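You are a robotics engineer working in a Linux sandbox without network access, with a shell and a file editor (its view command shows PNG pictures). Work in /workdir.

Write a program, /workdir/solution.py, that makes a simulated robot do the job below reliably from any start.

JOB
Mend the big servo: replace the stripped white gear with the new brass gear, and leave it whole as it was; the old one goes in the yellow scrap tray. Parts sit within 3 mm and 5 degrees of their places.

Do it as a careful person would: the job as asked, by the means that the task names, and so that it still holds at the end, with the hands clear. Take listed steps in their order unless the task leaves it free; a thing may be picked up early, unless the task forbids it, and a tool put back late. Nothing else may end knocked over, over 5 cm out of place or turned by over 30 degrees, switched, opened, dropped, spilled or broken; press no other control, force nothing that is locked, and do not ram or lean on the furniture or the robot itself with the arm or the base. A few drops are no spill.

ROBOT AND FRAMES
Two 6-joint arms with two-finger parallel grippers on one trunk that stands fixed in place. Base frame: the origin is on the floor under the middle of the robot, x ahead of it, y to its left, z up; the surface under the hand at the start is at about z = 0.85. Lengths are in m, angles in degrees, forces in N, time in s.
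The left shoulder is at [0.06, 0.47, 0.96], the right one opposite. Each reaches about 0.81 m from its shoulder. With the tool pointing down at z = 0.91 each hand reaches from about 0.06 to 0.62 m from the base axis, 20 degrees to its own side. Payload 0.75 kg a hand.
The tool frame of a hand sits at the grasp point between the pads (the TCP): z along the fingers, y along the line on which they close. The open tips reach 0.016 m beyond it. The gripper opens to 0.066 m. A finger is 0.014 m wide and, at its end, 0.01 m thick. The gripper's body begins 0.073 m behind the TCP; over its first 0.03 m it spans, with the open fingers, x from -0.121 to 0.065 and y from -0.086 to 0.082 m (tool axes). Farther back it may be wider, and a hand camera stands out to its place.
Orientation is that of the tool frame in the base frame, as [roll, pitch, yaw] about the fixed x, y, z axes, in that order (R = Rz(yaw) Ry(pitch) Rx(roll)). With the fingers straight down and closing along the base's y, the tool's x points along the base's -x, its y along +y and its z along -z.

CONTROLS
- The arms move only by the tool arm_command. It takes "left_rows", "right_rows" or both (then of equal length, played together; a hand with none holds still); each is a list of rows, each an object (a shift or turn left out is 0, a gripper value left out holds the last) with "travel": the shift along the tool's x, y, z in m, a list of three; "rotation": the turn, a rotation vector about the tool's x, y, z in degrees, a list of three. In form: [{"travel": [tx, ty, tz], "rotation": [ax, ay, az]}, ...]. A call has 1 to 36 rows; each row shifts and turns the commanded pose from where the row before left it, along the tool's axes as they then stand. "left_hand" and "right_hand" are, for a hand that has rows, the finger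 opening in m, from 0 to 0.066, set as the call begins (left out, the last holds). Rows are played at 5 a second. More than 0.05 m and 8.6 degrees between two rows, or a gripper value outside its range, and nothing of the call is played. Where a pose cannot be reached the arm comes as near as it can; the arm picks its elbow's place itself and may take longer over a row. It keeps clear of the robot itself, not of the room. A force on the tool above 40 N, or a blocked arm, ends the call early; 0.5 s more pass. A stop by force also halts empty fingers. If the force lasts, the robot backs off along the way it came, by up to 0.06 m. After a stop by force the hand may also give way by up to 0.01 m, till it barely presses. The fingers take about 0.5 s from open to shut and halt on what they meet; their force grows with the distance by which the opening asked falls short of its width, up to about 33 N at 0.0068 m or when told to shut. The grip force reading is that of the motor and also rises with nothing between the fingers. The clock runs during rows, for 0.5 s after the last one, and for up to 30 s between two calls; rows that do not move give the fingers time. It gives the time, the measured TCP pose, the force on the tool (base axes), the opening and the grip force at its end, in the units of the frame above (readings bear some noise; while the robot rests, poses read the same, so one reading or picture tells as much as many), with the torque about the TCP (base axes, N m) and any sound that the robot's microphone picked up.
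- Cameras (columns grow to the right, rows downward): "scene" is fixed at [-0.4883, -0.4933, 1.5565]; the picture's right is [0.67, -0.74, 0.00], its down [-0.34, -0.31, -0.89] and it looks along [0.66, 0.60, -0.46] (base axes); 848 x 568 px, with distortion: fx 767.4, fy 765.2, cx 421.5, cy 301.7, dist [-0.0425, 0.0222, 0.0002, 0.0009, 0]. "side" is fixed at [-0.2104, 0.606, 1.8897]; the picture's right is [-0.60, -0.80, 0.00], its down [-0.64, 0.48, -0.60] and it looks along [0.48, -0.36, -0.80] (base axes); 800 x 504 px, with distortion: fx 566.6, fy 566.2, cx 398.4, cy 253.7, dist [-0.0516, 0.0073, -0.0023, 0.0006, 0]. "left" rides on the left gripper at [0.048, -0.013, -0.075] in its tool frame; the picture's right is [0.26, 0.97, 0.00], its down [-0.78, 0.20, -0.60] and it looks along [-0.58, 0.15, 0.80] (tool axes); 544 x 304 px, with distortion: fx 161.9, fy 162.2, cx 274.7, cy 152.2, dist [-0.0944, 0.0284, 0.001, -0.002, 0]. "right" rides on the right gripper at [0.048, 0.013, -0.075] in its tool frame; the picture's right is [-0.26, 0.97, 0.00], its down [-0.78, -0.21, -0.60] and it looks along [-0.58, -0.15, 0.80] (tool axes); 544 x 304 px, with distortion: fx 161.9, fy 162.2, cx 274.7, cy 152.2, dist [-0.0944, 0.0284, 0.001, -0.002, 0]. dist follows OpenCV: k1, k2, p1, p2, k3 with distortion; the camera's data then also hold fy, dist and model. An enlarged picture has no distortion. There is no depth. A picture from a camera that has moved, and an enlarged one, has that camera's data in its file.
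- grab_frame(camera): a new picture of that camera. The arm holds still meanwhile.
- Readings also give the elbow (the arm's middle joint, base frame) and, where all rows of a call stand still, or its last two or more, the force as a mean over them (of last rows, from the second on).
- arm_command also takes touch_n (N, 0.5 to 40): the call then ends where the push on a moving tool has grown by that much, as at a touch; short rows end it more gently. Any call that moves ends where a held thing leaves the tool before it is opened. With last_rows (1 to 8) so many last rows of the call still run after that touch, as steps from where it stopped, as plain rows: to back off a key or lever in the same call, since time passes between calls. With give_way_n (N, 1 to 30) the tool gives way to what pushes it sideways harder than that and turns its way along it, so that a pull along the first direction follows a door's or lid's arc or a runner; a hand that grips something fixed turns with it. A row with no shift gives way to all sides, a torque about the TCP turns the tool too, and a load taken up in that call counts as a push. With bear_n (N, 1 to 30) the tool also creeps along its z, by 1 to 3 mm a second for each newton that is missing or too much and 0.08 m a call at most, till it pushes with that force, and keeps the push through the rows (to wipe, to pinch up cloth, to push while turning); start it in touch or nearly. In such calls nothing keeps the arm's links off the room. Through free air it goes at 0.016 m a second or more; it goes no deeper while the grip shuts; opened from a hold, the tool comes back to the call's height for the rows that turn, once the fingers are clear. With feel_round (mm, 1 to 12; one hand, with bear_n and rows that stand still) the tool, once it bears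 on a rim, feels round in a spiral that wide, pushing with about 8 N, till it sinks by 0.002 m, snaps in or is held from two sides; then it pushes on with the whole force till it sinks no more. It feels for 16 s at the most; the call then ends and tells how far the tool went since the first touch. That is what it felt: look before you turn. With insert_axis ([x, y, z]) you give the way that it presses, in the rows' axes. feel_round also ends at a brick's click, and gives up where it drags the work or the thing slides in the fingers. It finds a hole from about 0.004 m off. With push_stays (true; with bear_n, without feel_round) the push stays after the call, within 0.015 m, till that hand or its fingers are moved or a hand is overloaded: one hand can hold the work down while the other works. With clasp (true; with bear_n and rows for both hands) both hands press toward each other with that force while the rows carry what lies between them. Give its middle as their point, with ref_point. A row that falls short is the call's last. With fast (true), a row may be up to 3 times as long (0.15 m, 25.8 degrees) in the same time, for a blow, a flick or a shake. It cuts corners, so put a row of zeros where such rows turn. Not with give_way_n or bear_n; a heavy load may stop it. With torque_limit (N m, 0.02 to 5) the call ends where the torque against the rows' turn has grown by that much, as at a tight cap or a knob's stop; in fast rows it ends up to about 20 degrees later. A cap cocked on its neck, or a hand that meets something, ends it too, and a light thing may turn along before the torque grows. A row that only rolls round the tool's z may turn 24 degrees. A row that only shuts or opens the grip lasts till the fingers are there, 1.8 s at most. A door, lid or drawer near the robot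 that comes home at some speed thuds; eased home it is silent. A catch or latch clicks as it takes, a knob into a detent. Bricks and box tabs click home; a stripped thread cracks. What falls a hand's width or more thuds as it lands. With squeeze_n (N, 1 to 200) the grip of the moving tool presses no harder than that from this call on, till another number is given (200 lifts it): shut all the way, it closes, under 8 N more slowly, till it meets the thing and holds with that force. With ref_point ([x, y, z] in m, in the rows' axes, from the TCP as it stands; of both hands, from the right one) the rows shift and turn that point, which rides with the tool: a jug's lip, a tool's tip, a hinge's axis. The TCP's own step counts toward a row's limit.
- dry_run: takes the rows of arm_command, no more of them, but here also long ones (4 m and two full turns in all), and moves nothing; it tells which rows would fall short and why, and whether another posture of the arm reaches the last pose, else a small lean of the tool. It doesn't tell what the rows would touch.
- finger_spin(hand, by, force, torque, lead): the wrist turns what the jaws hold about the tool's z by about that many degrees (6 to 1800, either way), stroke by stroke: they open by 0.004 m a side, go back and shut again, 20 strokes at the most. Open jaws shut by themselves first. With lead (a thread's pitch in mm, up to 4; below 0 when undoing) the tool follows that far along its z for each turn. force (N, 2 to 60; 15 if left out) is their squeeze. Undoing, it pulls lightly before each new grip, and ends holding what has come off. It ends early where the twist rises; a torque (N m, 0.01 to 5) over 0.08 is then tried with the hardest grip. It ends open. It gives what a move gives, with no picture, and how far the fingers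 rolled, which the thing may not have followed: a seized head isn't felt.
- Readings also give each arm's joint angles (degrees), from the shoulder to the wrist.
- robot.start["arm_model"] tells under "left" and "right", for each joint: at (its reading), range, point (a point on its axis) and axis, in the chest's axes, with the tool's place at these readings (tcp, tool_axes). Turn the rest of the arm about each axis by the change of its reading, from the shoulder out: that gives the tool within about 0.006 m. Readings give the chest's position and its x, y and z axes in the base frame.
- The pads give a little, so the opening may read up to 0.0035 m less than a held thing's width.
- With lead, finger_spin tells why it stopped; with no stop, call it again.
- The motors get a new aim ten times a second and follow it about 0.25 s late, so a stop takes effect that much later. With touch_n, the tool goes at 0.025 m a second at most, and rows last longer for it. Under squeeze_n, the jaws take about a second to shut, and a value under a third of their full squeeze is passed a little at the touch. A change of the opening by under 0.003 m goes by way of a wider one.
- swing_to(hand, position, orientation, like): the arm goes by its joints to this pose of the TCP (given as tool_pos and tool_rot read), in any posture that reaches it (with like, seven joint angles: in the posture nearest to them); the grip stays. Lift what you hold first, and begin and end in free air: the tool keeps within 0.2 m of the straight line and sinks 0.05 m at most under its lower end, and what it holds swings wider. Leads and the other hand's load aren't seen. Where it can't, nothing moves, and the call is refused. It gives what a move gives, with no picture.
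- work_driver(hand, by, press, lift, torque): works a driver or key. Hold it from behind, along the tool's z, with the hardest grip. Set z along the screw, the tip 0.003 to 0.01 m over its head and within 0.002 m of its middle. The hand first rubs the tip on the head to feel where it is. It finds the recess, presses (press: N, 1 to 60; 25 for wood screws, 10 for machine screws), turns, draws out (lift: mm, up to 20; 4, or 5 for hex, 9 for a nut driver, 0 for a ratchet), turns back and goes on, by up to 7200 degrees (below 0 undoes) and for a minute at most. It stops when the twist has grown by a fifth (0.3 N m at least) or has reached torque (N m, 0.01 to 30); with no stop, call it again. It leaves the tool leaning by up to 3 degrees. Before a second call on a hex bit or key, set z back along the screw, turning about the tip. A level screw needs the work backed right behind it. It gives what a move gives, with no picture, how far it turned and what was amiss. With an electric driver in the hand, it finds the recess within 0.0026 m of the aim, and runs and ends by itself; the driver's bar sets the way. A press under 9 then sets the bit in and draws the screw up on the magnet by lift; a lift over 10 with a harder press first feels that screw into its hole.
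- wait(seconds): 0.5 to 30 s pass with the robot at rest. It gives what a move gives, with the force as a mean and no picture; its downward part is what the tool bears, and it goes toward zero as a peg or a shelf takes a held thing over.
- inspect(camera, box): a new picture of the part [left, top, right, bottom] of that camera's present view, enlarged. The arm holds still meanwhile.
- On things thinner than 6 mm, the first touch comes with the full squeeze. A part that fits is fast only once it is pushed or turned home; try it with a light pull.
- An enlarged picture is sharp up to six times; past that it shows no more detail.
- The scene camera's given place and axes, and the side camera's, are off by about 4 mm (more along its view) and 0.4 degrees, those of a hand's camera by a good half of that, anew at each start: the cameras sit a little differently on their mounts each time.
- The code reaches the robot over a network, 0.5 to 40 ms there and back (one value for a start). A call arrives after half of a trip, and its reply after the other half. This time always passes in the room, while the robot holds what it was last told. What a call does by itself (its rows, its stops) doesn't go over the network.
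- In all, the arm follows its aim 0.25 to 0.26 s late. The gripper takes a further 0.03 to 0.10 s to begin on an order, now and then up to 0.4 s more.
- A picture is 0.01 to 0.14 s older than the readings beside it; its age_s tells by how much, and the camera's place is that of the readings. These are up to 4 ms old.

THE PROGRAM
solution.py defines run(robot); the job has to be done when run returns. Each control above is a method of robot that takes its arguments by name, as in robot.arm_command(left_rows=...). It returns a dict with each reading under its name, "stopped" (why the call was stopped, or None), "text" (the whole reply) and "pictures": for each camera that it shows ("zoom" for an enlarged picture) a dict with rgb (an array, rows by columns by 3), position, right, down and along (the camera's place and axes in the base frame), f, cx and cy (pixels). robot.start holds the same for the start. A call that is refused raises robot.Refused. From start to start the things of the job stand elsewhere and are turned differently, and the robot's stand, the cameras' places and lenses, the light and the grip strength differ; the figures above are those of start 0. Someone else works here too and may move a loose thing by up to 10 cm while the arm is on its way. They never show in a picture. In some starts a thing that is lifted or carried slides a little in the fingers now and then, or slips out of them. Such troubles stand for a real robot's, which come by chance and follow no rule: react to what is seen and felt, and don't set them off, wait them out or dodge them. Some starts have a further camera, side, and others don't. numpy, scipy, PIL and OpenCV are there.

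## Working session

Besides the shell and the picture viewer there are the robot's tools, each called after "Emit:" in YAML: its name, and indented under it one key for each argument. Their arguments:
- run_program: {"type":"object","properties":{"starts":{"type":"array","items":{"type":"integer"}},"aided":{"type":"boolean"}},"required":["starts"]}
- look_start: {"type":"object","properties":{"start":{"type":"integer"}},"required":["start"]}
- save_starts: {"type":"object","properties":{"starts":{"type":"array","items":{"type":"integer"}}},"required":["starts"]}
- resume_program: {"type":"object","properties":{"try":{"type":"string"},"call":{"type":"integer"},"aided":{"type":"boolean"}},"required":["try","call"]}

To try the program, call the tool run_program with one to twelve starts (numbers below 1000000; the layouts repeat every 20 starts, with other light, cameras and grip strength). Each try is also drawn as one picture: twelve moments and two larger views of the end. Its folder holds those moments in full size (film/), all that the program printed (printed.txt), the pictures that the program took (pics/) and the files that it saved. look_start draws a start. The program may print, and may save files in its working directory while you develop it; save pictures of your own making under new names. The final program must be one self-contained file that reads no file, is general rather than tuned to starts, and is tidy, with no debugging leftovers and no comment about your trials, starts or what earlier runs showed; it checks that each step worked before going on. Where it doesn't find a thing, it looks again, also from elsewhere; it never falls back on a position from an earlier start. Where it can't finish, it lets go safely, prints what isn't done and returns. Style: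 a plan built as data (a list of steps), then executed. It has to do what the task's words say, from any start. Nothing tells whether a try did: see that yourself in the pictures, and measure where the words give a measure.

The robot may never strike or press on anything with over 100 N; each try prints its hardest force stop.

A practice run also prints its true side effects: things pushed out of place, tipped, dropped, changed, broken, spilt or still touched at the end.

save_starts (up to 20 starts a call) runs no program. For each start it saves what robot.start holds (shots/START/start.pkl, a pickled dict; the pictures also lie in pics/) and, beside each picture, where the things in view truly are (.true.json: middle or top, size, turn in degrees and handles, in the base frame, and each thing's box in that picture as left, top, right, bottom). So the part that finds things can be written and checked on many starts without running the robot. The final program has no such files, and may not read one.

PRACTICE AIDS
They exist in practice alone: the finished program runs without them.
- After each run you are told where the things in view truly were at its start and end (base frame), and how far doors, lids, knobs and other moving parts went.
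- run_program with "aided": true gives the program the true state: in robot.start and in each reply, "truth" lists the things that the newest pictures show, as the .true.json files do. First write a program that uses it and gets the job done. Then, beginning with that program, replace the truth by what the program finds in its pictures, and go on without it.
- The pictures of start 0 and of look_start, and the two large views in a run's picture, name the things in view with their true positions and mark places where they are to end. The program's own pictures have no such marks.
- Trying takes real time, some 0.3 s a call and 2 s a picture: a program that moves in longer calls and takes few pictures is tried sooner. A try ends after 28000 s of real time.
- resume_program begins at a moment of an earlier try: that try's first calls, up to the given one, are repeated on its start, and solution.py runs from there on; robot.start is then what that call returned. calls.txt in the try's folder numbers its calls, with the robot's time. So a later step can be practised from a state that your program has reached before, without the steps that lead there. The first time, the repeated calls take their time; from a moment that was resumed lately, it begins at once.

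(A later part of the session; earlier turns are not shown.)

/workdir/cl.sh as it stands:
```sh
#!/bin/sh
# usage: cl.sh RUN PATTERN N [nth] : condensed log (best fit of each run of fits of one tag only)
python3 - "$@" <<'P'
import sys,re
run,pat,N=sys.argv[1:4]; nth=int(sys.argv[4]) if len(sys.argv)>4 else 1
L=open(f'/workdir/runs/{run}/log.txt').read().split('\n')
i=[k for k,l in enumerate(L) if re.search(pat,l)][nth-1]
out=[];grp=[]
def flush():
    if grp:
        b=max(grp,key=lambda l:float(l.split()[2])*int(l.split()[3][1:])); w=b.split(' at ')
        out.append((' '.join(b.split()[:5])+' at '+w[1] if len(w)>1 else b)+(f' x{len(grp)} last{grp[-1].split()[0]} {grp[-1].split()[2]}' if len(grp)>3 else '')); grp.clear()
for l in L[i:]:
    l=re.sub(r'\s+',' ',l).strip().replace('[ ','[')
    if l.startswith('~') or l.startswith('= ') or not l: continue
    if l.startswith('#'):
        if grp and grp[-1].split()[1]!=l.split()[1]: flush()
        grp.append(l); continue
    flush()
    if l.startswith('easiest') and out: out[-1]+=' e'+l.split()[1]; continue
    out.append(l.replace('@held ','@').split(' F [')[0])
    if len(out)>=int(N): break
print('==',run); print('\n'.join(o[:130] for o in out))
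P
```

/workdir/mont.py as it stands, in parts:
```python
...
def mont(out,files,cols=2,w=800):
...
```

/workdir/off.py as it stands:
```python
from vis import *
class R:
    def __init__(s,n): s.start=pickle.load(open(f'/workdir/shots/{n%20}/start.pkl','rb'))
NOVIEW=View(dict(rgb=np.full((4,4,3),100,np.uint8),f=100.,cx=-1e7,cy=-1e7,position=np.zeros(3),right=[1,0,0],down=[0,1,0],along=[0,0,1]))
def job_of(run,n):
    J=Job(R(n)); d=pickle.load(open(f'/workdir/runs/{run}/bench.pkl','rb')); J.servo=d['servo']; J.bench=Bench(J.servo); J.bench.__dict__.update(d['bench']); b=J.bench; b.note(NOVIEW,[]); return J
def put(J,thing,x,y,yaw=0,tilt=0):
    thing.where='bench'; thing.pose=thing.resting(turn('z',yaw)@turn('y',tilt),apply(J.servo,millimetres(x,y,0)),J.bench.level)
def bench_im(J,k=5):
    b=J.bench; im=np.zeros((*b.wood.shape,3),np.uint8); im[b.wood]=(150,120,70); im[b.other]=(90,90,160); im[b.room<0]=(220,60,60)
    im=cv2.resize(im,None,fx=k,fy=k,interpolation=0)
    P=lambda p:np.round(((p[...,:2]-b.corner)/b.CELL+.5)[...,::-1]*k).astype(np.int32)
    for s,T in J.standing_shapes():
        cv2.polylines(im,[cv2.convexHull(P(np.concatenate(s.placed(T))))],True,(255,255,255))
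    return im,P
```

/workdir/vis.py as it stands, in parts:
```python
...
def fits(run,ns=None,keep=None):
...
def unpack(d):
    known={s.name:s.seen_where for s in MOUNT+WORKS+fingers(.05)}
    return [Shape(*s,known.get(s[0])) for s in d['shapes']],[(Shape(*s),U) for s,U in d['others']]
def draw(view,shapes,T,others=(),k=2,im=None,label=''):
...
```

Emit:
run_program:
  starts: [144,145,146,147,148,150]
  aided: true

```text
start 144: the program ran to its end; ended at 362 s after 306 calls; force stops 0; side effects: none; picture: runs/030_start144/film.png
truly, at the start (base frame, m): new brass gear middle [0.451, 0.117, 0.858], turned 8.0 degrees; black gear cover middle [0.355, 0.23, 0.912], turned -90.0 degrees; red servo horn middle [0.355, 0.211, 0.934], turned -90.0 degrees; scrap tray top [0.345, 0.0, 0.854], turned -90.0 degrees; big servo leaflet middle [0.371, 0.622, 0.983], turned -90.0 degrees; aa battery middle [0.42, -0.19, 0.857], turned -77.0 degrees
truly, at the end (base frame, m): new brass gear middle [0.355, 0.231, 0.908], turned 84.0 degrees; black gear cover middle [0.355, 0.23, 0.912], turned -90.0 degrees; red servo horn middle [0.355, 0.211, 0.934], turned -90.0 degrees; stripped white gear middle [0.35, -0.008, 0.863], turned -64.0 degrees; scrap tray top [0.345, 0.0, 0.854], turned -90.0 degrees; yellow scrap tray middle [0.345, 0.0, 0.862], turned -90.0 degrees; wire cutters middle [0.603, 0.202, 0.855], turned -21.0 degrees; wire cutters handle middle [0.602, 0.234, 0.856], turned to -0.0 degrees (shut 0.0, open 22.0); big servo leaflet middle [0.371, 0.622, 0.983], turned -90.0 degrees; aa battery middle [0.42, -0.19, 0.857], turned -77.0 degrees; camera tripod middle [0.755, 0.212, 1.115], turned -39.0 degrees
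truly, parts that move: wire cutters handle turns from 0 (shut) to 22 (open) degrees: -0 at the start, -0 to -0 on the way, -0 at the end
DROP brass gear 13 19
Trying again: dev drop.
The servo is mended.

start 145: the program ran to its end; ended at 451 s after 417 calls; force stops 0; side effects: big servo horn on the floor; picture: runs/030_start145/film.png
truly, at the start (base frame, m): new brass gear middle [0.391, 0.289, 0.858], turned 157.0 degrees; black gear cover middle [0.455, 0.23, 0.912], turned -90.0 degrees; red servo horn middle [0.455, 0.211, 0.934], turned -90.0 degrees; scrap tray top [0.445, 0.0, 0.854], turned -90.0 degrees; big servo leaflet middle [0.489, 0.611, 0.983], turned -93.0 degrees
truly, at the end (base frame, m): new brass gear middle [0.455, 0.231, 0.908], turned 101.0 degrees; black gear cover middle [0.455, 0.23, 0.912], turned -90.0 degrees; red servo horn middle [-0.011, 0.446, 0.008], turned 108.0 degrees; stripped white gear middle [0.441, 0.001, 0.862], turned -50.0 degrees; scrap tray top [0.445, 0.0, 0.854], turned -90.0 degrees; yellow scrap tray middle [0.445, 0.0, 0.862], turned -90.0 degrees; wire cutters middle [0.703, 0.202, 0.855], turned -21.0 degrees; wire cutters handle middle [0.702, 0.234, 0.856], turned to -0.0 degrees (shut 0.0, open 22.0); big servo leaflet middle [0.489, 0.611, 0.983], turned -93.0 degrees; camera tripod middle [0.855, 0.212, 1.115], turned -39.0 degrees
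truly, parts that move: wire cutters handle turns from 0 (shut) to 22 (open) degrees: -0 at the start, -0 to -0 on the way, -0 at the end
DROP horn 4 11
Trying again: dev drop.
DROP cover 10 12
Trying again: dev drop.
DROP brass gear 15 19
Trying again: dev drop.
DROP horn 6 8
Trying again: dev drop.
Stopped: the horn was not found. Not done: put the horn back; take the hand away.

start 146: the program ran to its end; ended at 500 s after 375 calls; force stops 0; side effects: none; picture: runs/030_start146/film.png
truly, at the start (base frame, m): new brass gear middle [0.431, 0.279, 0.858], turned 177.0 degrees; black gear cover middle [0.355, 0.18, 0.912], turned -90.0 degrees; red servo horn middle [0.355, 0.161, 0.934], turned -90.0 degrees; scrap tray top [0.345, -0.05, 0.854], turned -90.0 degrees; big servo leaflet middle [0.399, 0.57, 0.983], turned -90.0 degrees; aa battery middle [0.42, -0.24, 0.857], turned -77.0 degrees; camera tripod middle [0.755, 0.162, 1.115], turned -39.0 degrees
truly, at the end (base frame, m): new brass gear middle [0.355, 0.181, 0.908], turned 53.0 degrees; black gear cover middle [0.355, 0.18, 0.912], turned -90.0 degrees; red servo horn middle [0.355, 0.161, 0.934], turned -90.0 degrees; stripped white gear middle [0.346, -0.05, 0.862], turned -62.0 degrees; scrap tray top [0.345, -0.05, 0.854], turned -90.0 degrees; yellow scrap tray middle [0.345, -0.05, 0.862], turned -90.0 degrees; wire cutters middle [0.603, 0.152, 0.855], turned -21.0 degrees; wire cutters handle middle [0.602, 0.184, 0.856], turned to -0.0 degrees (shut 0.0, open 22.0); aa battery middle [0.42, -0.24, 0.857], turned -77.0 degrees; big servo leaflet middle [0.399, 0.57, 0.983], turned -90.0 degrees; camera tripod middle [0.755, 0.162, 1.115], turned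 -39.0 degrees
truly, parts that move: wire cutters handle turns from 0 (shut) to 22 (open) degrees: -0 at the start, -0 to -0 on the way, -0 at the end
DROP horn 5 10
Trying again: dev drop.
DROP brass gear 22 36
Trying again: dev drop.
The brass gear cannot be fitted as it is held; setting it down for a new grip.
The brass gear cannot be fitted as it is held; setting it down for a new grip.
DROP horn 0 9
Trying again: dev drop.
The servo is mended.

start 147: the program ran to its end; ended at 624 s after 586 calls; force stops 0; side effects: none; picture: runs/030_start147/film.png
truly, at the start (base frame, m): new brass gear middle [0.488, 0.145, 0.858], turned -89.0 degrees; black gear cover middle [0.405, 0.08, 0.912], turned -90.0 degrees; red servo horn middle [0.405, 0.061, 0.934], turned -90.0 degrees; scrap tray top [0.395, -0.15, 0.854], turned -90.0 degrees; yellow scrap tray middle [0.395, -0.15, 0.862], turned -90.0 degrees; big servo leaflet middle [0.433, 0.454, 0.983], turned -91.0 degrees; aa battery middle [0.47, -0.34, 0.857], turned -77.0 degrees; wire cutters middle [0.653, 0.052, 0.855], turned -21.0 degrees; wire cutters handle middle [0.652, 0.084, 0.856], turned to -0.0 degrees (shut 0.0, open 22.0)
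truly, at the end (base frame, m): new brass gear middle [0.405, 0.081, 0.908], turned -174.0 degrees; black gear cover middle [0.405, 0.08, 0.912], turned -90.0 degrees; red servo horn middle [0.405, 0.061, 0.934], turned -151.0 degrees; stripped white gear middle [0.396, -0.152, 0.862], turned -61.0 degrees; scrap tray top [0.395, -0.15, 0.854], turned -90.0 degrees; yellow scrap tray middle [0.395, -0.15, 0.862], turned -90.0 degrees; aa battery middle [0.47, -0.34, 0.857], turned -77.0 degrees; wire cutters middle [0.653, 0.052, 0.855], turned -21.0 degrees; wire cutters handle middle [0.652, 0.084, 0.856], turned to -0.0 degrees (shut 0.0, open 22.0); big servo leaflet middle [0.433, 0.454, 0.983], turned -91.0 degrees; camera tripod middle [0.805, 0.062, 1.115], turned -39.0 degrees
truly, parts that move: wire cutters handle turns from 0 (shut) to 22 (open) degrees: -0 at the start, -0 to -0 on the way, -0 at the end
DROP horn 3 10
Trying again: dev drop.
DROP brass gear 9 31
Trying again: dev drop.
Trying again: something is in the way of the hand.
Trying again: something is in the way of the hand.
Trying again: something is in the way of the hand.
Trying again: something is in the way of the hand.
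Trying again: something is in the way of the hand.
Trying again: something is in the way of the hand.
Trying again: something is in the way of the hand.
Trying again: something is in the way of the hand.
Trying again: something is in the way of the hand.
Trying again: something is in the way of the hand.
Trying again: something is in the way of the hand.
Trying again: something is in the way of the hand.
Trying again: something is in the way of the hand.
The servo is mended.

start 148: the program ran to its end; ended at 564 s after 295 calls; force stops 0; side effects: cutters was pushed out of place; picture: runs/030_start148/film.png
truly, at the start (base frame, m): new brass gear middle [0.278, 0.007, 0.858], turned -19.0 degrees; black gear cover middle [0.355, 0.08, 0.912], turned -90.0 degrees; red servo horn middle [0.355, 0.061, 0.934], turned -90.0 degrees; scrap tray top [0.345, -0.15, 0.854], turned -90.0 degrees; yellow scrap tray middle [0.345, -0.15, 0.862], turned -90.0 degrees; aa battery middle [0.42, -0.34, 0.857], turned -77.0 degrees; big servo leaflet middle [0.387, 0.457, 0.983], turned -92.0 degrees; wire cutters middle [0.603, 0.052, 0.855], turned -21.0 degrees; wire cutters handle middle [0.602, 0.084, 0.856], turned to -0.0 degrees (shut 0.0, open 22.0)
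truly, at the end (base frame, m): new brass gear middle [0.129, 0.139, 0.054], turned 69.0 degrees; black gear cover middle [0.326, -0.053, 0.862], turned -82.0 degrees; red servo horn middle [0.303, 0.057, 0.858], turned -71.0 degrees; stripped white gear middle [0.35, -0.145, 0.862], turned -174.0 degrees; scrap tray top [0.349, -0.15, 0.854], turned -91.0 degrees; yellow scrap tray middle [0.349, -0.15, 0.862], turned -91.0 degrees; aa battery middle [0.42, -0.34, 0.857], turned -77.0 degrees; wire cutters middle [0.607, 0.071, 0.855], turned -70.0 degrees; big servo leaflet middle [0.383, 0.474, 0.983], turned -94.0 degrees; wire cutters handle middle [0.631, 0.093, 0.856], turned to -0.0 degrees (shut 0.0, open 22.0)
truly, parts that move: wire cutters handle turns from 0 (shut) to 22 (open) degrees: -0 at the start, -0 to -0 on the way, -0 at the end; tripod pan head turns from -180 (shut) to 180 (open) degrees: -0 at the start, -0 to -0 on the way, -0 at the end
DROP horn 4 14
Trying again: dev drop.
DROP white gear 4 15
Trying again: dev drop.
Trying again: there is no room for the hand.
Trying again: there is no room for the hand.
DROP brass gear 7 10
Trying again: dev drop.
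Trying again: there is no room for the hand.
The brass gear cannot be fitted as it is held; setting it down for a new grip.
Trying again: the left arm stopped: stopped in row 8 (left hand): the held thing left the tool; the commanded pose is now the measured one.
Stopped: the brass gear was not found. Not done: fit the brass gear; put the cover back; put the horn back; take the hand away.

start 150: the program ran to its end; ended at 544 s after 388 calls; force stops 0; side effects: none; picture: runs/030_start150/film.png
truly, at the start (base frame, m): new brass gear middle [0.428, -0.024, 0.858], turned 38.0 degrees; black gear cover middle [0.355, 0.13, 0.912], turned -90.0 degrees; red servo horn middle [0.355, 0.111, 0.934], turned -90.0 degrees; scrap tray top [0.345, -0.1, 0.854], turned -90.0 degrees; yellow scrap tray middle [0.345, -0.1, 0.862], turned -90.0 degrees; big servo leaflet middle [0.39, 0.502, 0.983], turned -92.0 degrees; wire cutters handle middle [0.602, 0.134, 0.856], turned to -0.0 degrees (shut 0.0, open 22.0); wire cutters middle [0.603, 0.102, 0.855], turned -21.0 degrees; aa battery middle [0.42, -0.29, 0.857], turned -77.0 degrees; camera tripod middle [0.755, 0.112, 1.115], turned -39.0 degrees
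truly, at the end (base frame, m): new brass gear middle [0.355, 0.131, 0.908], turned -65.0 degrees; black gear cover middle [0.355, 0.13, 0.912], turned -90.0 degrees; red servo horn middle [0.355, 0.111, 0.934], turned 30.0 degrees; stripped white gear middle [0.346, -0.105, 0.862], turned -63.0 degrees; scrap tray top [0.345, -0.1, 0.854], turned -90.0 degrees; yellow scrap tray middle [0.345, -0.1, 0.862], turned -90.0 degrees; aa battery middle [0.42, -0.29, 0.857], turned -77.0 degrees; wire cutters middle [0.603, 0.102, 0.855], turned -21.0 degrees; wire cutters handle middle [0.602, 0.134, 0.856], turned to -0.0 degrees (shut 0.0, open 22.0); big servo leaflet middle [0.39, 0.502, 0.983], turned -92.0 degrees; camera tripod middle [0.755, 0.112, 1.115], turned -39.0 degrees
truly, parts that move: wire cutters handle turns from 0 (shut) to 22 (open) degrees: -0 at the start, -0 to -0 on the way, -0 at the end
DROP horn 1 9
Trying again: dev drop.
Trying again: the brass gear is not where it was last seen.
DROP brass gear 5 28
Trying again: dev drop.
The brass gear cannot be fitted as it is held; setting it down for a new grip.
The horn cannot be fitted as it is held; setting it down for a new grip.
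The horn cannot be fitted as it is held; setting it down for a new grip.
solution.py:692: RuntimeWarning: invalid value encountered in arccos
  return distance[..., 0], np.degrees(np.arccos(forearm[2])), np.degrees(np.arctan2(-forearm[1], -forearm[0]))
The servo is mended.
```

```bash
cd /workdir; ./cl.sh 030_start147 'DROP brass' 34 | grep -v "^#.* servo"; ./cl.sh 030_start148 'DROP white' 130 | grep -v "^#.* servo\|^@\|recognise\|look_over" | cut -c1-110
```

```text
== 030_start147
DROP brass gear 9 31 [0.6 3.1 53.6] h-159 l-19
TROUBLE dev drop
> find brass gear t=178
> recognise brass gear t=178
TRUE new brass gear [-77.0 -1.0 -41.0] yaw -28.0 tilt 41
> look_over [0.4 0.1 0.9] t=178 e2
> travel [-88.9 13.7 140.7] h-180 l-10 0.066 t=178 e7
> recognise brass gear t=181
#59 brass 0.87 n145 h12 at [-78.7 -6.1 -47.3] [18.7 60.7 167.0] x7 last#59 0.87
> take brass gear t=181
> choose_grip brass gear t=181 e190
> travel [-76.8 0.6 3.0] h-105 l11 0.0415 t=181 e18
#61 brass 0.95 n194 h17 at [-79.7 -5.6 -46.8] [11.1 57.9 156.5]
> choose_grip brass gear t=188 e180
#62 brass 0.94 n250 h23 at [-79.5 -6.2 -45.3] [10.9 57.9 156.7]
push 14.8
push 22.1
TROUBLE something is in the way of the hand
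> take brass gear t=196
> choose_grip brass gear t=196 e179
> travel [-77.6 0.5 3.1] h-104 l11 0.0415 t=196 e7
TRUE red servo horn [-53.0 -20.0 -42.0] yaw -91.0 tilt 0
#64 brass 0.94 n165 h16 at [-79.8 -5.5 -47.0] [24.0 57.4 159.2]
> choose_grip brass gear t=198 e237
#65 brass 0.96 n249 h23 at [-79.2 -6.4 -44.8] [17.5 56.6 148.6]
push 18.9
push 28.2
TROUBLE something is in the way of the hand
> take brass gear t=207
> choose_grip brass gear t=207 e261
> travel [-76.1 -0.0 3.0] h-113 l13 0.0415 t=207
== 030_start148
DROP white gear 4 15 [0.2 -72.8 61.9] h98 l-27
HEARD heard: thud
TROUBLE dev drop
> find white gear t=129
TRUE black gear cover [-28.0 -123.0 -38.0] yaw -89.0 tilt 0
> travel [-86.5 -58.8 141.1] h-180 l-10 0.066 t=129 e17
#38 white 0.33 n66 h0 at [-34.6 39.5 16.3] [84.3 26.8 24.2]
> travel [31.2 -16.6 141.1] h150 l-10 0.066 t=134 e7
TRUE stripped white gear [78.0 -238.0 -42.0] yaw 170.0 tilt 180
#55 white 0.66 n54 h0 at [343.7 -83.9 -33.2] [3.8 137.0 114.1] x25 last#64 0.58
> take white gear t=140
> choose_grip white gear t=140 einf
TROUBLE there is no room for the hand
> travel [268.4 70.1 72.0] h120 l-40 0.066 t=140 e699
TRUE small parts bin [622.0 -17.0 187.0] yaw -90.0 tilt 2
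TRUE spare servo [425.0 410.0 -29.0] yaw -141.0 tilt 0
TRUE circuit board [255.0 450.0 -44.0] yaw -103.0 tilt 0
TRUE thick wire coil [573.0 -47.0 330.0] yaw -40.0 tilt 1
TRUE small parts bin [622.0 -96.0 187.0] yaw -90.0 tilt 2
TROUBLE there is no room for the hand
> find white gear t=156
TRUE small parts bin [622.0 -17.0 187.0] yaw -90.0 tilt 2
TRUE small parts bin [622.0 -96.0 187.0] yaw -90.0 tilt 2
TRUE small parts bin [622.0 -17.0 187.0] yaw -90.0 tilt 2
TRUE small parts bin [622.0 -96.0 187.0] yaw -90.0 tilt 2
TRUE spare servo [365.0 480.0 -29.0] yaw -66.0 tilt 0
TRUE small parts bin [622.0 -17.0 187.0] yaw -90.0 tilt 2
TRUE spare servo [425.0 410.0 -29.0] yaw -141.0 tilt 0
TRUE small parts bin [622.0 -96.0 187.0] yaw -90.0 tilt 2
#69 white 0.45 n100 h0 at [83.2 -232.0 -50.7] [-4.4 -11.4 176.5] x27 last#93 0.44
> travel [268.4 70.1 72.0] h120 l-40 0.066 t=156 e78
TRUE small parts bin [622.0 -17.0 187.0] yaw -90.0 tilt 2
TRUE small parts bin [622.0 -96.0 187.0] yaw -90.0 tilt 2
TRUE small parts bin [622.0 -17.0 187.0] yaw -90.0 tilt 2
TRUE small parts bin [622.0 -96.0 187.0] yaw -90.0 tilt 2
TRUE small parts bin [622.0 -17.0 187.0] yaw -90.0 tilt 2
TRUE small parts bin [622.0 -96.0 187.0] yaw -90.0 tilt 2
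TRUE spare servo [365.0 480.0 -29.0] yaw -66.0 tilt 0
TRUE spare servo [425.0 410.0 -29.0] yaw -141.0 tilt 0
TRUE small parts bin [622.0 -17.0 187.0] yaw -90.0 tilt 2
TRUE small parts bin [622.0 -96.0 187.0] yaw -90.0 tilt 2
TRUE spare servo [365.0 480.0 -29.0] yaw -66.0 tilt 0
TRUE spare servo [425.0 410.0 -29.0] yaw -141.0 tilt 0
TRUE small parts bin [622.0 -17.0 187.0] yaw -90.0 tilt 2
TRUE small parts bin [622.0 -96.0 187.0] yaw -90.0 tilt 2
#104 white 0.45 n103 h0 at [90.5 -232.3 -40.4] [35.8 -40.9 -92.7] x27 last#122 0.32
> travel [172.5 27.9 72.0] h-180 l-40 0.066 t=185 e1055
#128 white 0.63 n137 h0 at [403.5 -131.0 -43.7] [74.4 -6.1 -25.5] x27 last#151 0.51
> take white gear t=219
> choose_grip white gear t=219 einf
TROUBLE there is no room for the hand
> travel [245.5 -53.3 72.0] h150 l-40 0.066 t=219 e1592
TRUE plywood sheet [358.0 -373.0 -49.0] yaw -74.0 tilt 0
TRUE small parts bin [622.0 -17.0 187.0] yaw -90.0 tilt 2
TRUE small parts bin [622.0 -96.0 187.0] yaw -90.0 tilt 2
TRUE tripod pan head [361.0 14.0 498.0] yaw None tilt None
TROUBLE there is no room for the hand
> find white gear t=235
TRUE small parts bin [622.0 -17.0 187.0] yaw -90.0 tilt 2
TRUE small parts bin [622.0 -96.0 187.0] yaw -90.0 tilt 2
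TRUE small parts bin [622.0 -17.0 187.0] yaw -90.0 tilt 2
TRUE small parts bin [622.0 -96.0 187.0] yaw -90.0 tilt 2
> travel [274.9 80.3 72.0] h135 l-40 0.066 t=235 e1723
TRUE wire cutters handle [276.0 13.0 -44.0] yaw None tilt None
TRUE wire cutters [252.0 -9.0 -45.0] yaw -70.0 tilt 0
TRUE camera tripod [446.0 34.0 215.0] yaw -59.0 tilt 0
TRUE small parts bin [622.0 -17.0 187.0] yaw -90.0 tilt 2
TRUE big servo leaflet [31.0 400.0 83.0] yaw -91.0 tilt 0
TRUE small parts bin [622.0 -96.0 187.0] yaw -90.0 tilt 2
TRUE spare servo [365.0 480.0 -29.0] yaw -66.0 tilt 0
TRUE spare servo [425.0 410.0 -29.0] yaw -141.0 tilt 0
TRUE small parts bin [622.0 -17.0 187.0] yaw -90.0 tilt 2
TRUE small parts bin [622.0 -96.0 187.0] yaw -90.0 tilt 2
TRUE spare servo [365.0 480.0 -29.0] yaw -66.0 tilt 0
TRUE spare servo [425.0 410.0 -29.0] yaw -141.0 tilt 0
TRUE small parts bin [622.0 -17.0 187.0] yaw -90.0 tilt 2
TRUE small parts bin [622.0 -96.0 187.0] yaw -90.0 tilt 2
TRUE spare servo [365.0 480.0 -29.0] yaw -66.0 tilt 0
TRUE spare servo [425.0 410.0 -29.0] yaw -141.0 tilt 0
TRUE small parts bin [622.0 -17.0 187.0] yaw -90.0 tilt 2
TRUE small parts bin [622.0 -96.0 187.0] yaw -90.0 tilt 2
TRUE spare servo [365.0 480.0 -29.0] yaw -66.0 tilt 0
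> travel [125.6 -93.6 72.0] h165 l-40 0.066 t=242 e1078
TRUE camera tripod [415.0 14.0 215.0] yaw -48.0 tilt 0
> travel [42.9 12.3 141.1] h-180 l-10 0.066 t=259 e28
TRUE big servo leaflet [28.0 394.0 83.0] yaw -94.0 tilt 0
#188 white 0.56 n150 h-10 at [78.1 -239.5 -56.6] [-0.2 -0.5 151.8] x54 last#212 0.29
> take white gear t=284
> choose_grip white gear t=284 e370
> travel [78.7 -243.6 0.8] h98 l-50 0.0408 t=284 e114
#217 white 0.52 n123 h18 at [80.9 -239.8 -31.9] [179.2 12.1 3.1]
> choose_grip white gear t=325 e357
#220 white 0.55 n144 h-1 at [80.2 -242.2 -33.9] [177.7 14.4 4.3]
TRUE yellow scrap tray [-13.0 -233.0 -38.0] yaw -90.0 tilt 0
#221 white 0.54 n151 h0 at [79.4 -243.1 -33.0] [178.2 15.6 4.0]
TRUE yellow scrap tray [-6.0 -230.0 -38.0] yaw -91.0 tilt 0
#225 white 0.58 n132 h0 at [79.1 -240.7 -32.6] [179.1 11.1 3.1]
> lift white gear t=349
#229 white 0.47 n101 h0 at [77.7 -241.1 -16.5] [-178.0 -20.9 -4.8]
```

```bash
cd /workdir && python3 -c "
from off import *
F=fits('030_start148',[55,69,128,188,217]); ims=[]
for n,d in F.items():
    sh,ot=unpack(d); ims.append(draw(d['view'],sh,d['T'],ot,label=f'{n} {d[\"support\"]:.2f}'))
for r,n in (('030_start148',148),('030_start145',145),('028_start109',109)):
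    J=job_of(r,n); im,P=bench_im(J,4); cv2.circle(im,P(J.servo[:3,3]+[.275,.08,0]),6,(0,255,0),-1); ims.append(im)
mont('v/a.png',ims,4,450)"; grep -B1 -E "easiest [12][0-9][0-9] " runs/028_start1{09,15,33}/log.txt | grep travel | cut -c1-120
```

```text
runs/028_start109/log.txt-   > travel [  0.0 -19.9  78.6] h-90 l10 0.0465 t=17
runs/028_start115/log.txt-   > travel [ 85.7  40.5 -10.4] h30 l10 t=40
runs/028_start115/log.txt-   > travel [  0.3 -19.3  53.9] h-78 l10 t=363
runs/028_start133/log.txt-   > travel [  0.0 -19.9  78.6] h-90 l10 0.0465 t=21
```

View /workdir/v/a.png

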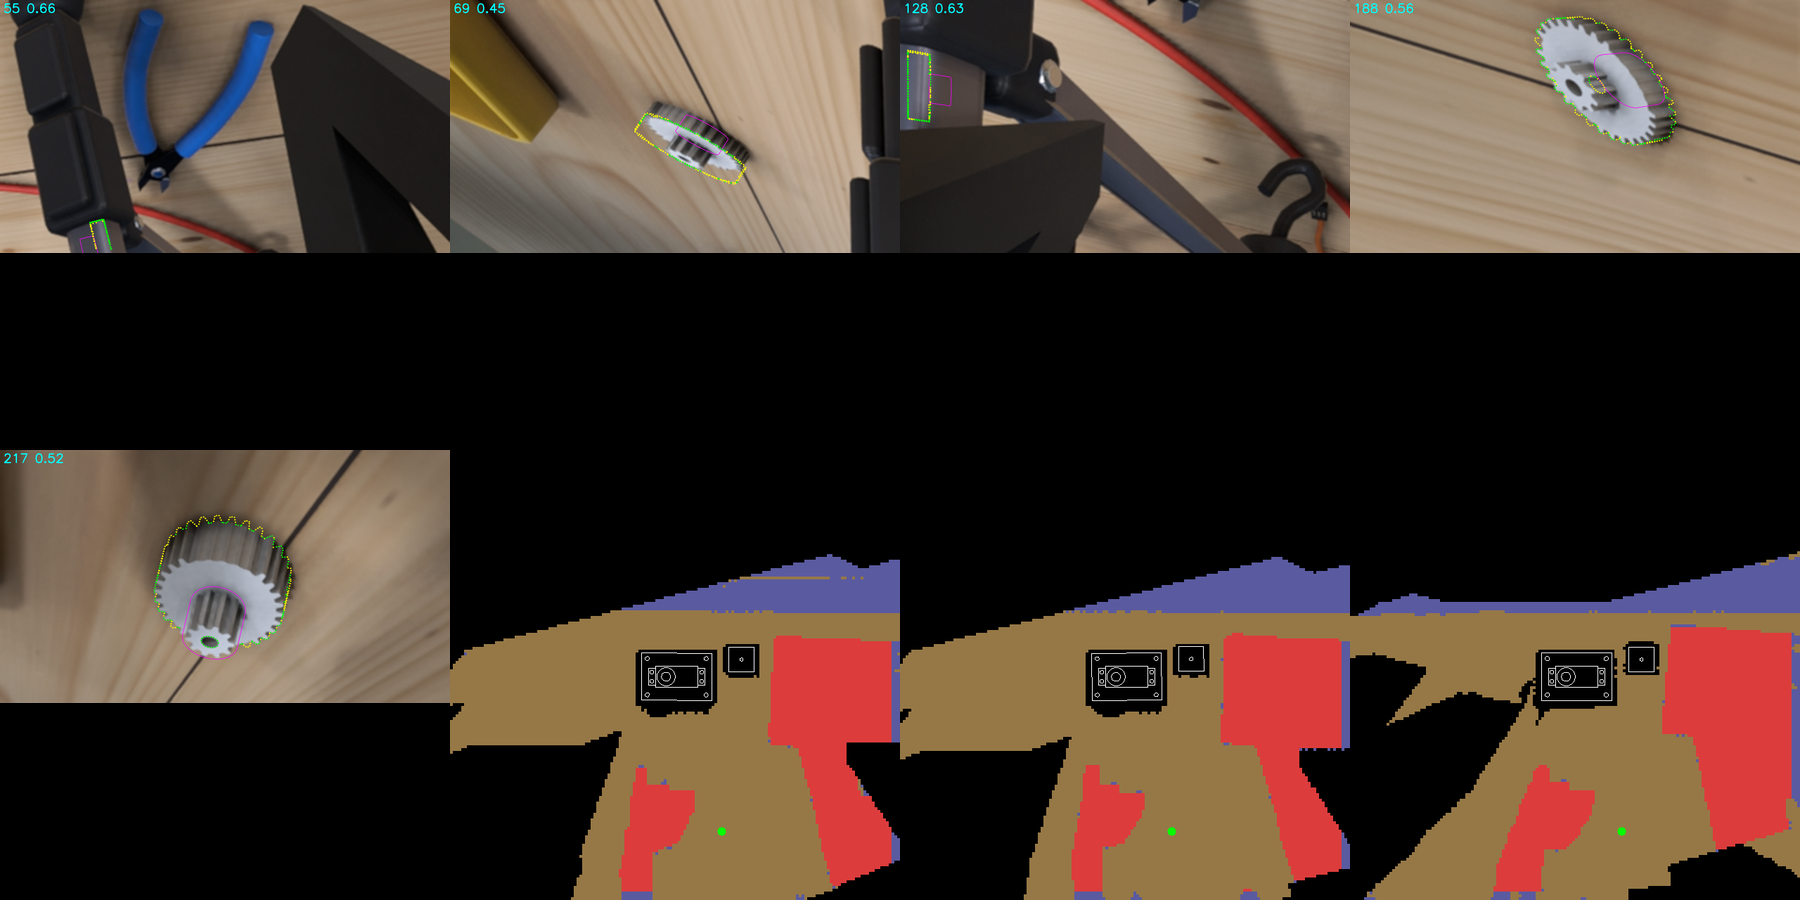

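```bash
cd /workdir && wc -l src/*.py && cat src/a_geom.py src/b_model.py src/b_parts.py
```

```text
  103 src/a_geom.py
  105 src/b_model.py
   45 src/b_parts.py
  321 src/c_vision.py
  132 src/d_arm.py
   90 src/e_hand.py
   54 src/f_bench.py
  134 src/g_things.py
  159 src/h_scene.py
  152 src/i_choice.py
  291 src/j_job.py
 1586 total
from itertools import product

import cv2
import numpy as np
from scipy.ndimage import binary_closing, binary_opening, distance_transform_edt, gaussian_filter1d, map_coordinates
from scipy.spatial import ConvexHull
from scipy.spatial.transform import Rotation

MM = 0.001
UP = np.array([0.0, 0.0, 1.0])


class Trouble(Exception):
    """Something did not work out."""


class Hopeless(Trouble):
    """Trying again would not help."""


# ---------------------------------------------------------------- poses

def pose(position=(0, 0, 0), rotation=None):
    T = np.eye(4)
    T[:3, 3] = position
    if rotation is not None:
        T[:3, :3] = rotation
    return T


def turn(axis, degrees):
    return Rotation.from_euler(axis, degrees, degrees=True).as_matrix()


def from_rotvec(v):
    return Rotation.from_rotvec(v).as_matrix()


def to_rotvec(R):
    return Rotation.from_matrix(R).as_rotvec()


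def apply(T, points):
    return np.asarray(points) @ T[:3, :3].T + T[:3, 3]


def carried(poses, points):
    """The points as each of the poses places them."""
    return np.einsum('gij,pj->gpi', poses[:, :3, :3], points) + poses[:, None, :3, 3]


def inverse(T):
    return pose(-T[:3, :3].T @ T[:3, 3], T[:3, :3].T)


def shifted(T, by):
    return pose(T[:3, 3] + by, T[:3, :3])


def toward(heading):
    return turn('z', heading)[:, 0]


def yaw_of(T):
    return np.degrees(np.arctan2(T[1, 0] - T[0, 1], T[0, 0] + T[1, 1]))


def tilt_of(T):
    return np.degrees(np.arccos(np.clip(T[2, 2], -1, 1)))


def lean_of(T):
    """How far a hand leans about its closing axis, toward its camera's side."""
    return np.degrees(np.arctan2(-T[..., 2, 0], -T[..., 2, 2]))


def wrapped(angle, period=360.0):
    return (angle + period / 2) % period - period / 2


def length(v):
    return float(np.linalg.norm(v))


def between(A, B, share):
    return pose(A[:3, 3] + share * (B[:3, 3] - A[:3, 3]),
                from_rotvec(share * to_rotvec(B[:3, :3] @ A[:3, :3].T)) @ A[:3, :3])


def apart(A, B):
    """Distance in m and in degrees."""
    return length(B[:3, 3] - A[:3, 3]), np.degrees(length(to_rotvec(B[:3, :3] @ A[:3, :3].T)))


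def lack(values, wanted, unit):
    """A cost that grows with the square of what the values fall short by."""
    return (np.maximum(wanted - values, 0) / unit) ** 2


def millimetres(*values):
    return np.array(values, float) * MM


# ---------------------------------------------------------------- the things, measured in mm

class Shape:
    """Convex pieces of one tone. With no tone it only hides others; a flat marking hides nothing."""

    def __init__(self, name, pieces, tone=None, weight=1.0, seen_where=None):
        self.name, self.pieces, self.tone, self.weight, self.seen_where = name, pieces, tone, weight, seen_where
        corners = np.concatenate(pieces)
        self.solid = np.ptp(corners[:, 2]) > 0
        if self.solid:
            self.faces = np.unique(ConvexHull(corners).equations.round(7), axis=0)

    def placed(self, T):
        return [apply(T, piece) for piece in self.pieces]

    def moved(self, T):
        seen_where = self.seen_where and (lambda points: self.seen_where(apply(inverse(T), points)))
        return Shape(self.name, self.placed(T), self.tone, self.weight, seen_where)

    def blends_with(self, other):
        """Whether this shape's edge is lost where the other lies behind it."""
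        if self.solid and other.solid and self.tone == other.tone:
            return True
        return other.name in {'blue': ('finger',), 'brass': ('tray', 'small wheel', 'pinion')}.get(self.tone, ())

    def gap(self, T, points):
        """How far the points lie outside this shape, when it stands at T."""
        return (apply(inverse(T), points) @ self.faces[:, :3].T + self.faces[:, 3]).max(-1)

    def hides(self, T, eye, points):
        """Which of the points lie clearly behind this shape, when it stands at T."""
        if not self.solid:
            return np.zeros(len(points), bool)
        eye, points = apply(inverse(T), eye), apply(inverse(T), points)
        distance = np.linalg.norm(points - eye, axis=1)
        rate = (points - eye) @ self.faces[:, :3].T / distance[:, None]
        crossing = -(self.faces[:, :3] @ eye + self.faces[:, 3]) / np.where(abs(rate) > 1e-9, rate, 1e-9)
        enters = np.where(rate < -1e-9, crossing, 0).max(1)
        leaves = np.where(rate >= -1e-9, crossing, np.inf).min(1)
        return (enters < leaves) & (enters < distance - 3 * MM)


def prism(outline, *levels):
    return np.array([[x, y, z] for z in levels for x, y in outline], float) * MM


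def box(half_x, y0, y1, *levels):
    return prism([(-half_x, y0), (half_x, y0), (half_x, y1), (-half_x, y1)], *levels)


def disc(x, y, radius, *levels, corners=24):
    angles = np.arange(corners) * 2 * np.pi / corners
    return prism(np.stack([x + radius * np.cos(angles), y + radius * np.sin(angles)], 1), *levels)


def toothed(count, root, tip, root_half, tip_half, *levels):
    tooth = np.array([(root_half, root - 0.2), (tip_half, tip), (-tip_half, tip), (-root_half, root - 0.2)])
    return [disc(0, 0, root, *levels, corners=2 * count)] + [
        prism(tooth @ turn('z', 360 * k / count)[:2, :2].T, *levels) for k in range(count)]


def lattice(xs, ys, zs):
    return np.array(list(product(xs, ys, zs)), float) * MM


def standing(shapes, T):
    return [(shape, T) for shape in shapes]


def corners_of(shapes, T=np.eye(4)):
    return np.concatenate([piece for shape in shapes for piece in shape.placed(T)])


def pieces_of(pairs):
    return [piece for shape, T in pairs for piece in shape.placed(T)]


def finger(side, opening):
    """In the grip frame: the tool's axes, set midway between the edges of the two fingertips."""
    corners = [(-5.15, 0, 0), (5.15, 0, 0), (5.15, 0.5, 0),
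               (-19.8, 4, -41), (12.8, 4, -41), (12.8, 20, -41), (-19.8, 20, -41)]
    return (np.array(corners) * MM + [0, opening / 2, 0]) * [1, side, 1]


def fingers(opening):
    return [Shape('finger', [finger(side, opening)], 'dark', seen_where=lambda p: p[:, 2] > -28 * MM)
            for side in (1, -1)]


def finger_roots(opening):
    root = prism([(-24, 4), (15, 4), (15, 46), (-24, 46)], -38, -62) + [0, opening / 2, 0]
    return [Shape('finger', [root * [1, side, 1]]) for side in (1, -1)]


def hand_skin(opening):
    """Points all over the fingers, their rail, the camera, the motor and the wrist."""
    tip, knuckle = lattice((-6, 6), (0, 4), (0,)), lattice((-37, 22), (5, 27), (-62,))
    one = np.concatenate([tip + share * (knuckle - tip) for share in np.linspace(0, 1, 7)]) + [0, opening / 2, 0]
    return np.concatenate([one, one * [1, -1, 1],
                           lattice((-30, 28), (-86, -57, -28, 0, 28, 57, 86), (-85, -120)),
                           lattice((65,), (-35, -10, 15), (-90, -112)),
                           lattice((-70, -100, -128), (-28, 0, 28), (-115, -165)),
                           disc(0, 0, 38, -170, -245, corners=8)])


# The servo's frame has its origin amid the top of the blue case, with the output shaft toward -y.
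# A loose part's frame has its origin amid its underside.

BENCH = -50 * MM
PLATE = 6 * MM
SHAFT = (0, -19)
PIN = (0, 1.1)
SIDES = (1, -1)

PLATES = [Shape('plate', [box(42, -62, 62, -44, -50)]), Shape('plate', [lattice((-53, -9), (93, 137), (-44, -50))])]
MOUNT = ([Shape('block', [box(15, 38 * end, 50.1 * end, -20.5, -44)], 'pale',
                seen_where=lambda points: abs(points[:, 1]) > 39 * MM) for end in SIDES]
         + [Shape('screw', [disc(8.06 * side, 44.33 * end, 3.04, -20)], 'dark') for side in SIDES for end in SIDES]
         + [Shape('screw', [disc(32.3 * side, 52.3 * end, 3.47, -44)], 'grey') for side in SIDES for end in SIDES]
         + [Shape('case', [box(19, -38, 38, -0.1, -44)]), Shape('spare pin', [disc(-31, 115, 3, -30, -44, corners=8)])]
         + PLATES)
WORKS = ([Shape('top', [box(18.6, -37.6, 37.6, 0)], 'blue'),
          Shape('pinion', [disc(0, 18.5, 4.3, 8, 16)]),
          Shape('output gear', [disc(*SHAFT, 14.7, 0.5, 7.5)])]
         + [Shape('dowel', [disc(14 * side, 33.1, 2.1, 0, 4.2)], 'not blue', 0.5) for side in SIDES])
OUTPUT_SHAFT = [Shape('shaft', [disc(*SHAFT, 4, 7.5, 34)])]

COVER = [Shape('cover', [box(19, -38, 38, 0, 24)], 'dark', 0.4),
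         Shape('lid', [box(18.93, -38, 38, 24)], 'blue'),
         Shape('hole', [disc(0, -19.15, 4.6, 24.05)], 'not blue')]
HORN = ([Shape('horn', [np.concatenate([disc(0, 0, 16, 7.8, 15.3, corners=48), disc(0, 0, 15.3, 16, corners=48)])],
               'red'),
         Shape('hub', [disc(0, 0, 8, 0, 8)]),
         Shape('hole', [disc(0, 0, 4.2, -0.01)], 'dark')]
        + [Shape('hole', [disc(11.05 * np.sin(a), 11.05 * np.cos(a), 0.97, 16.01, corners=12)], 'dark')
           for a in np.arange(6) * np.pi / 3])
TRAY = [Shape('tray', [np.concatenate([disc(32 * side, 42 * end, radius, level, corners=16) for side in SIDES
                                       for end in SIDES for radius, level in ((6.5, 0), (8, 25))])], 'yellow')]
TRAY_FLOOR = 4 * MM
TRAY_WALLS = ([Shape('wall', [lattice((37 * side, 40 * side), (-50, 50), (0, 25))]) for side in SIDES]
              + [Shape('wall', [box(40, 47 * end, 50 * end, 0, 25)]) for end in SIDES])


def gear(tone):
    return [Shape('wheel', toothed(30, 12.49, 13.93, 0.88, 0.39, 7.96, 16), tone),
            Shape('hole', [disc(0, 0, 1.88, 16)], 'dark'),
            Shape('hole', [disc(0, 0, 1.88, 0)], 'dark'),
            Shape('small wheel', [disc(0, 0, 6, 0, 8)])]
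```

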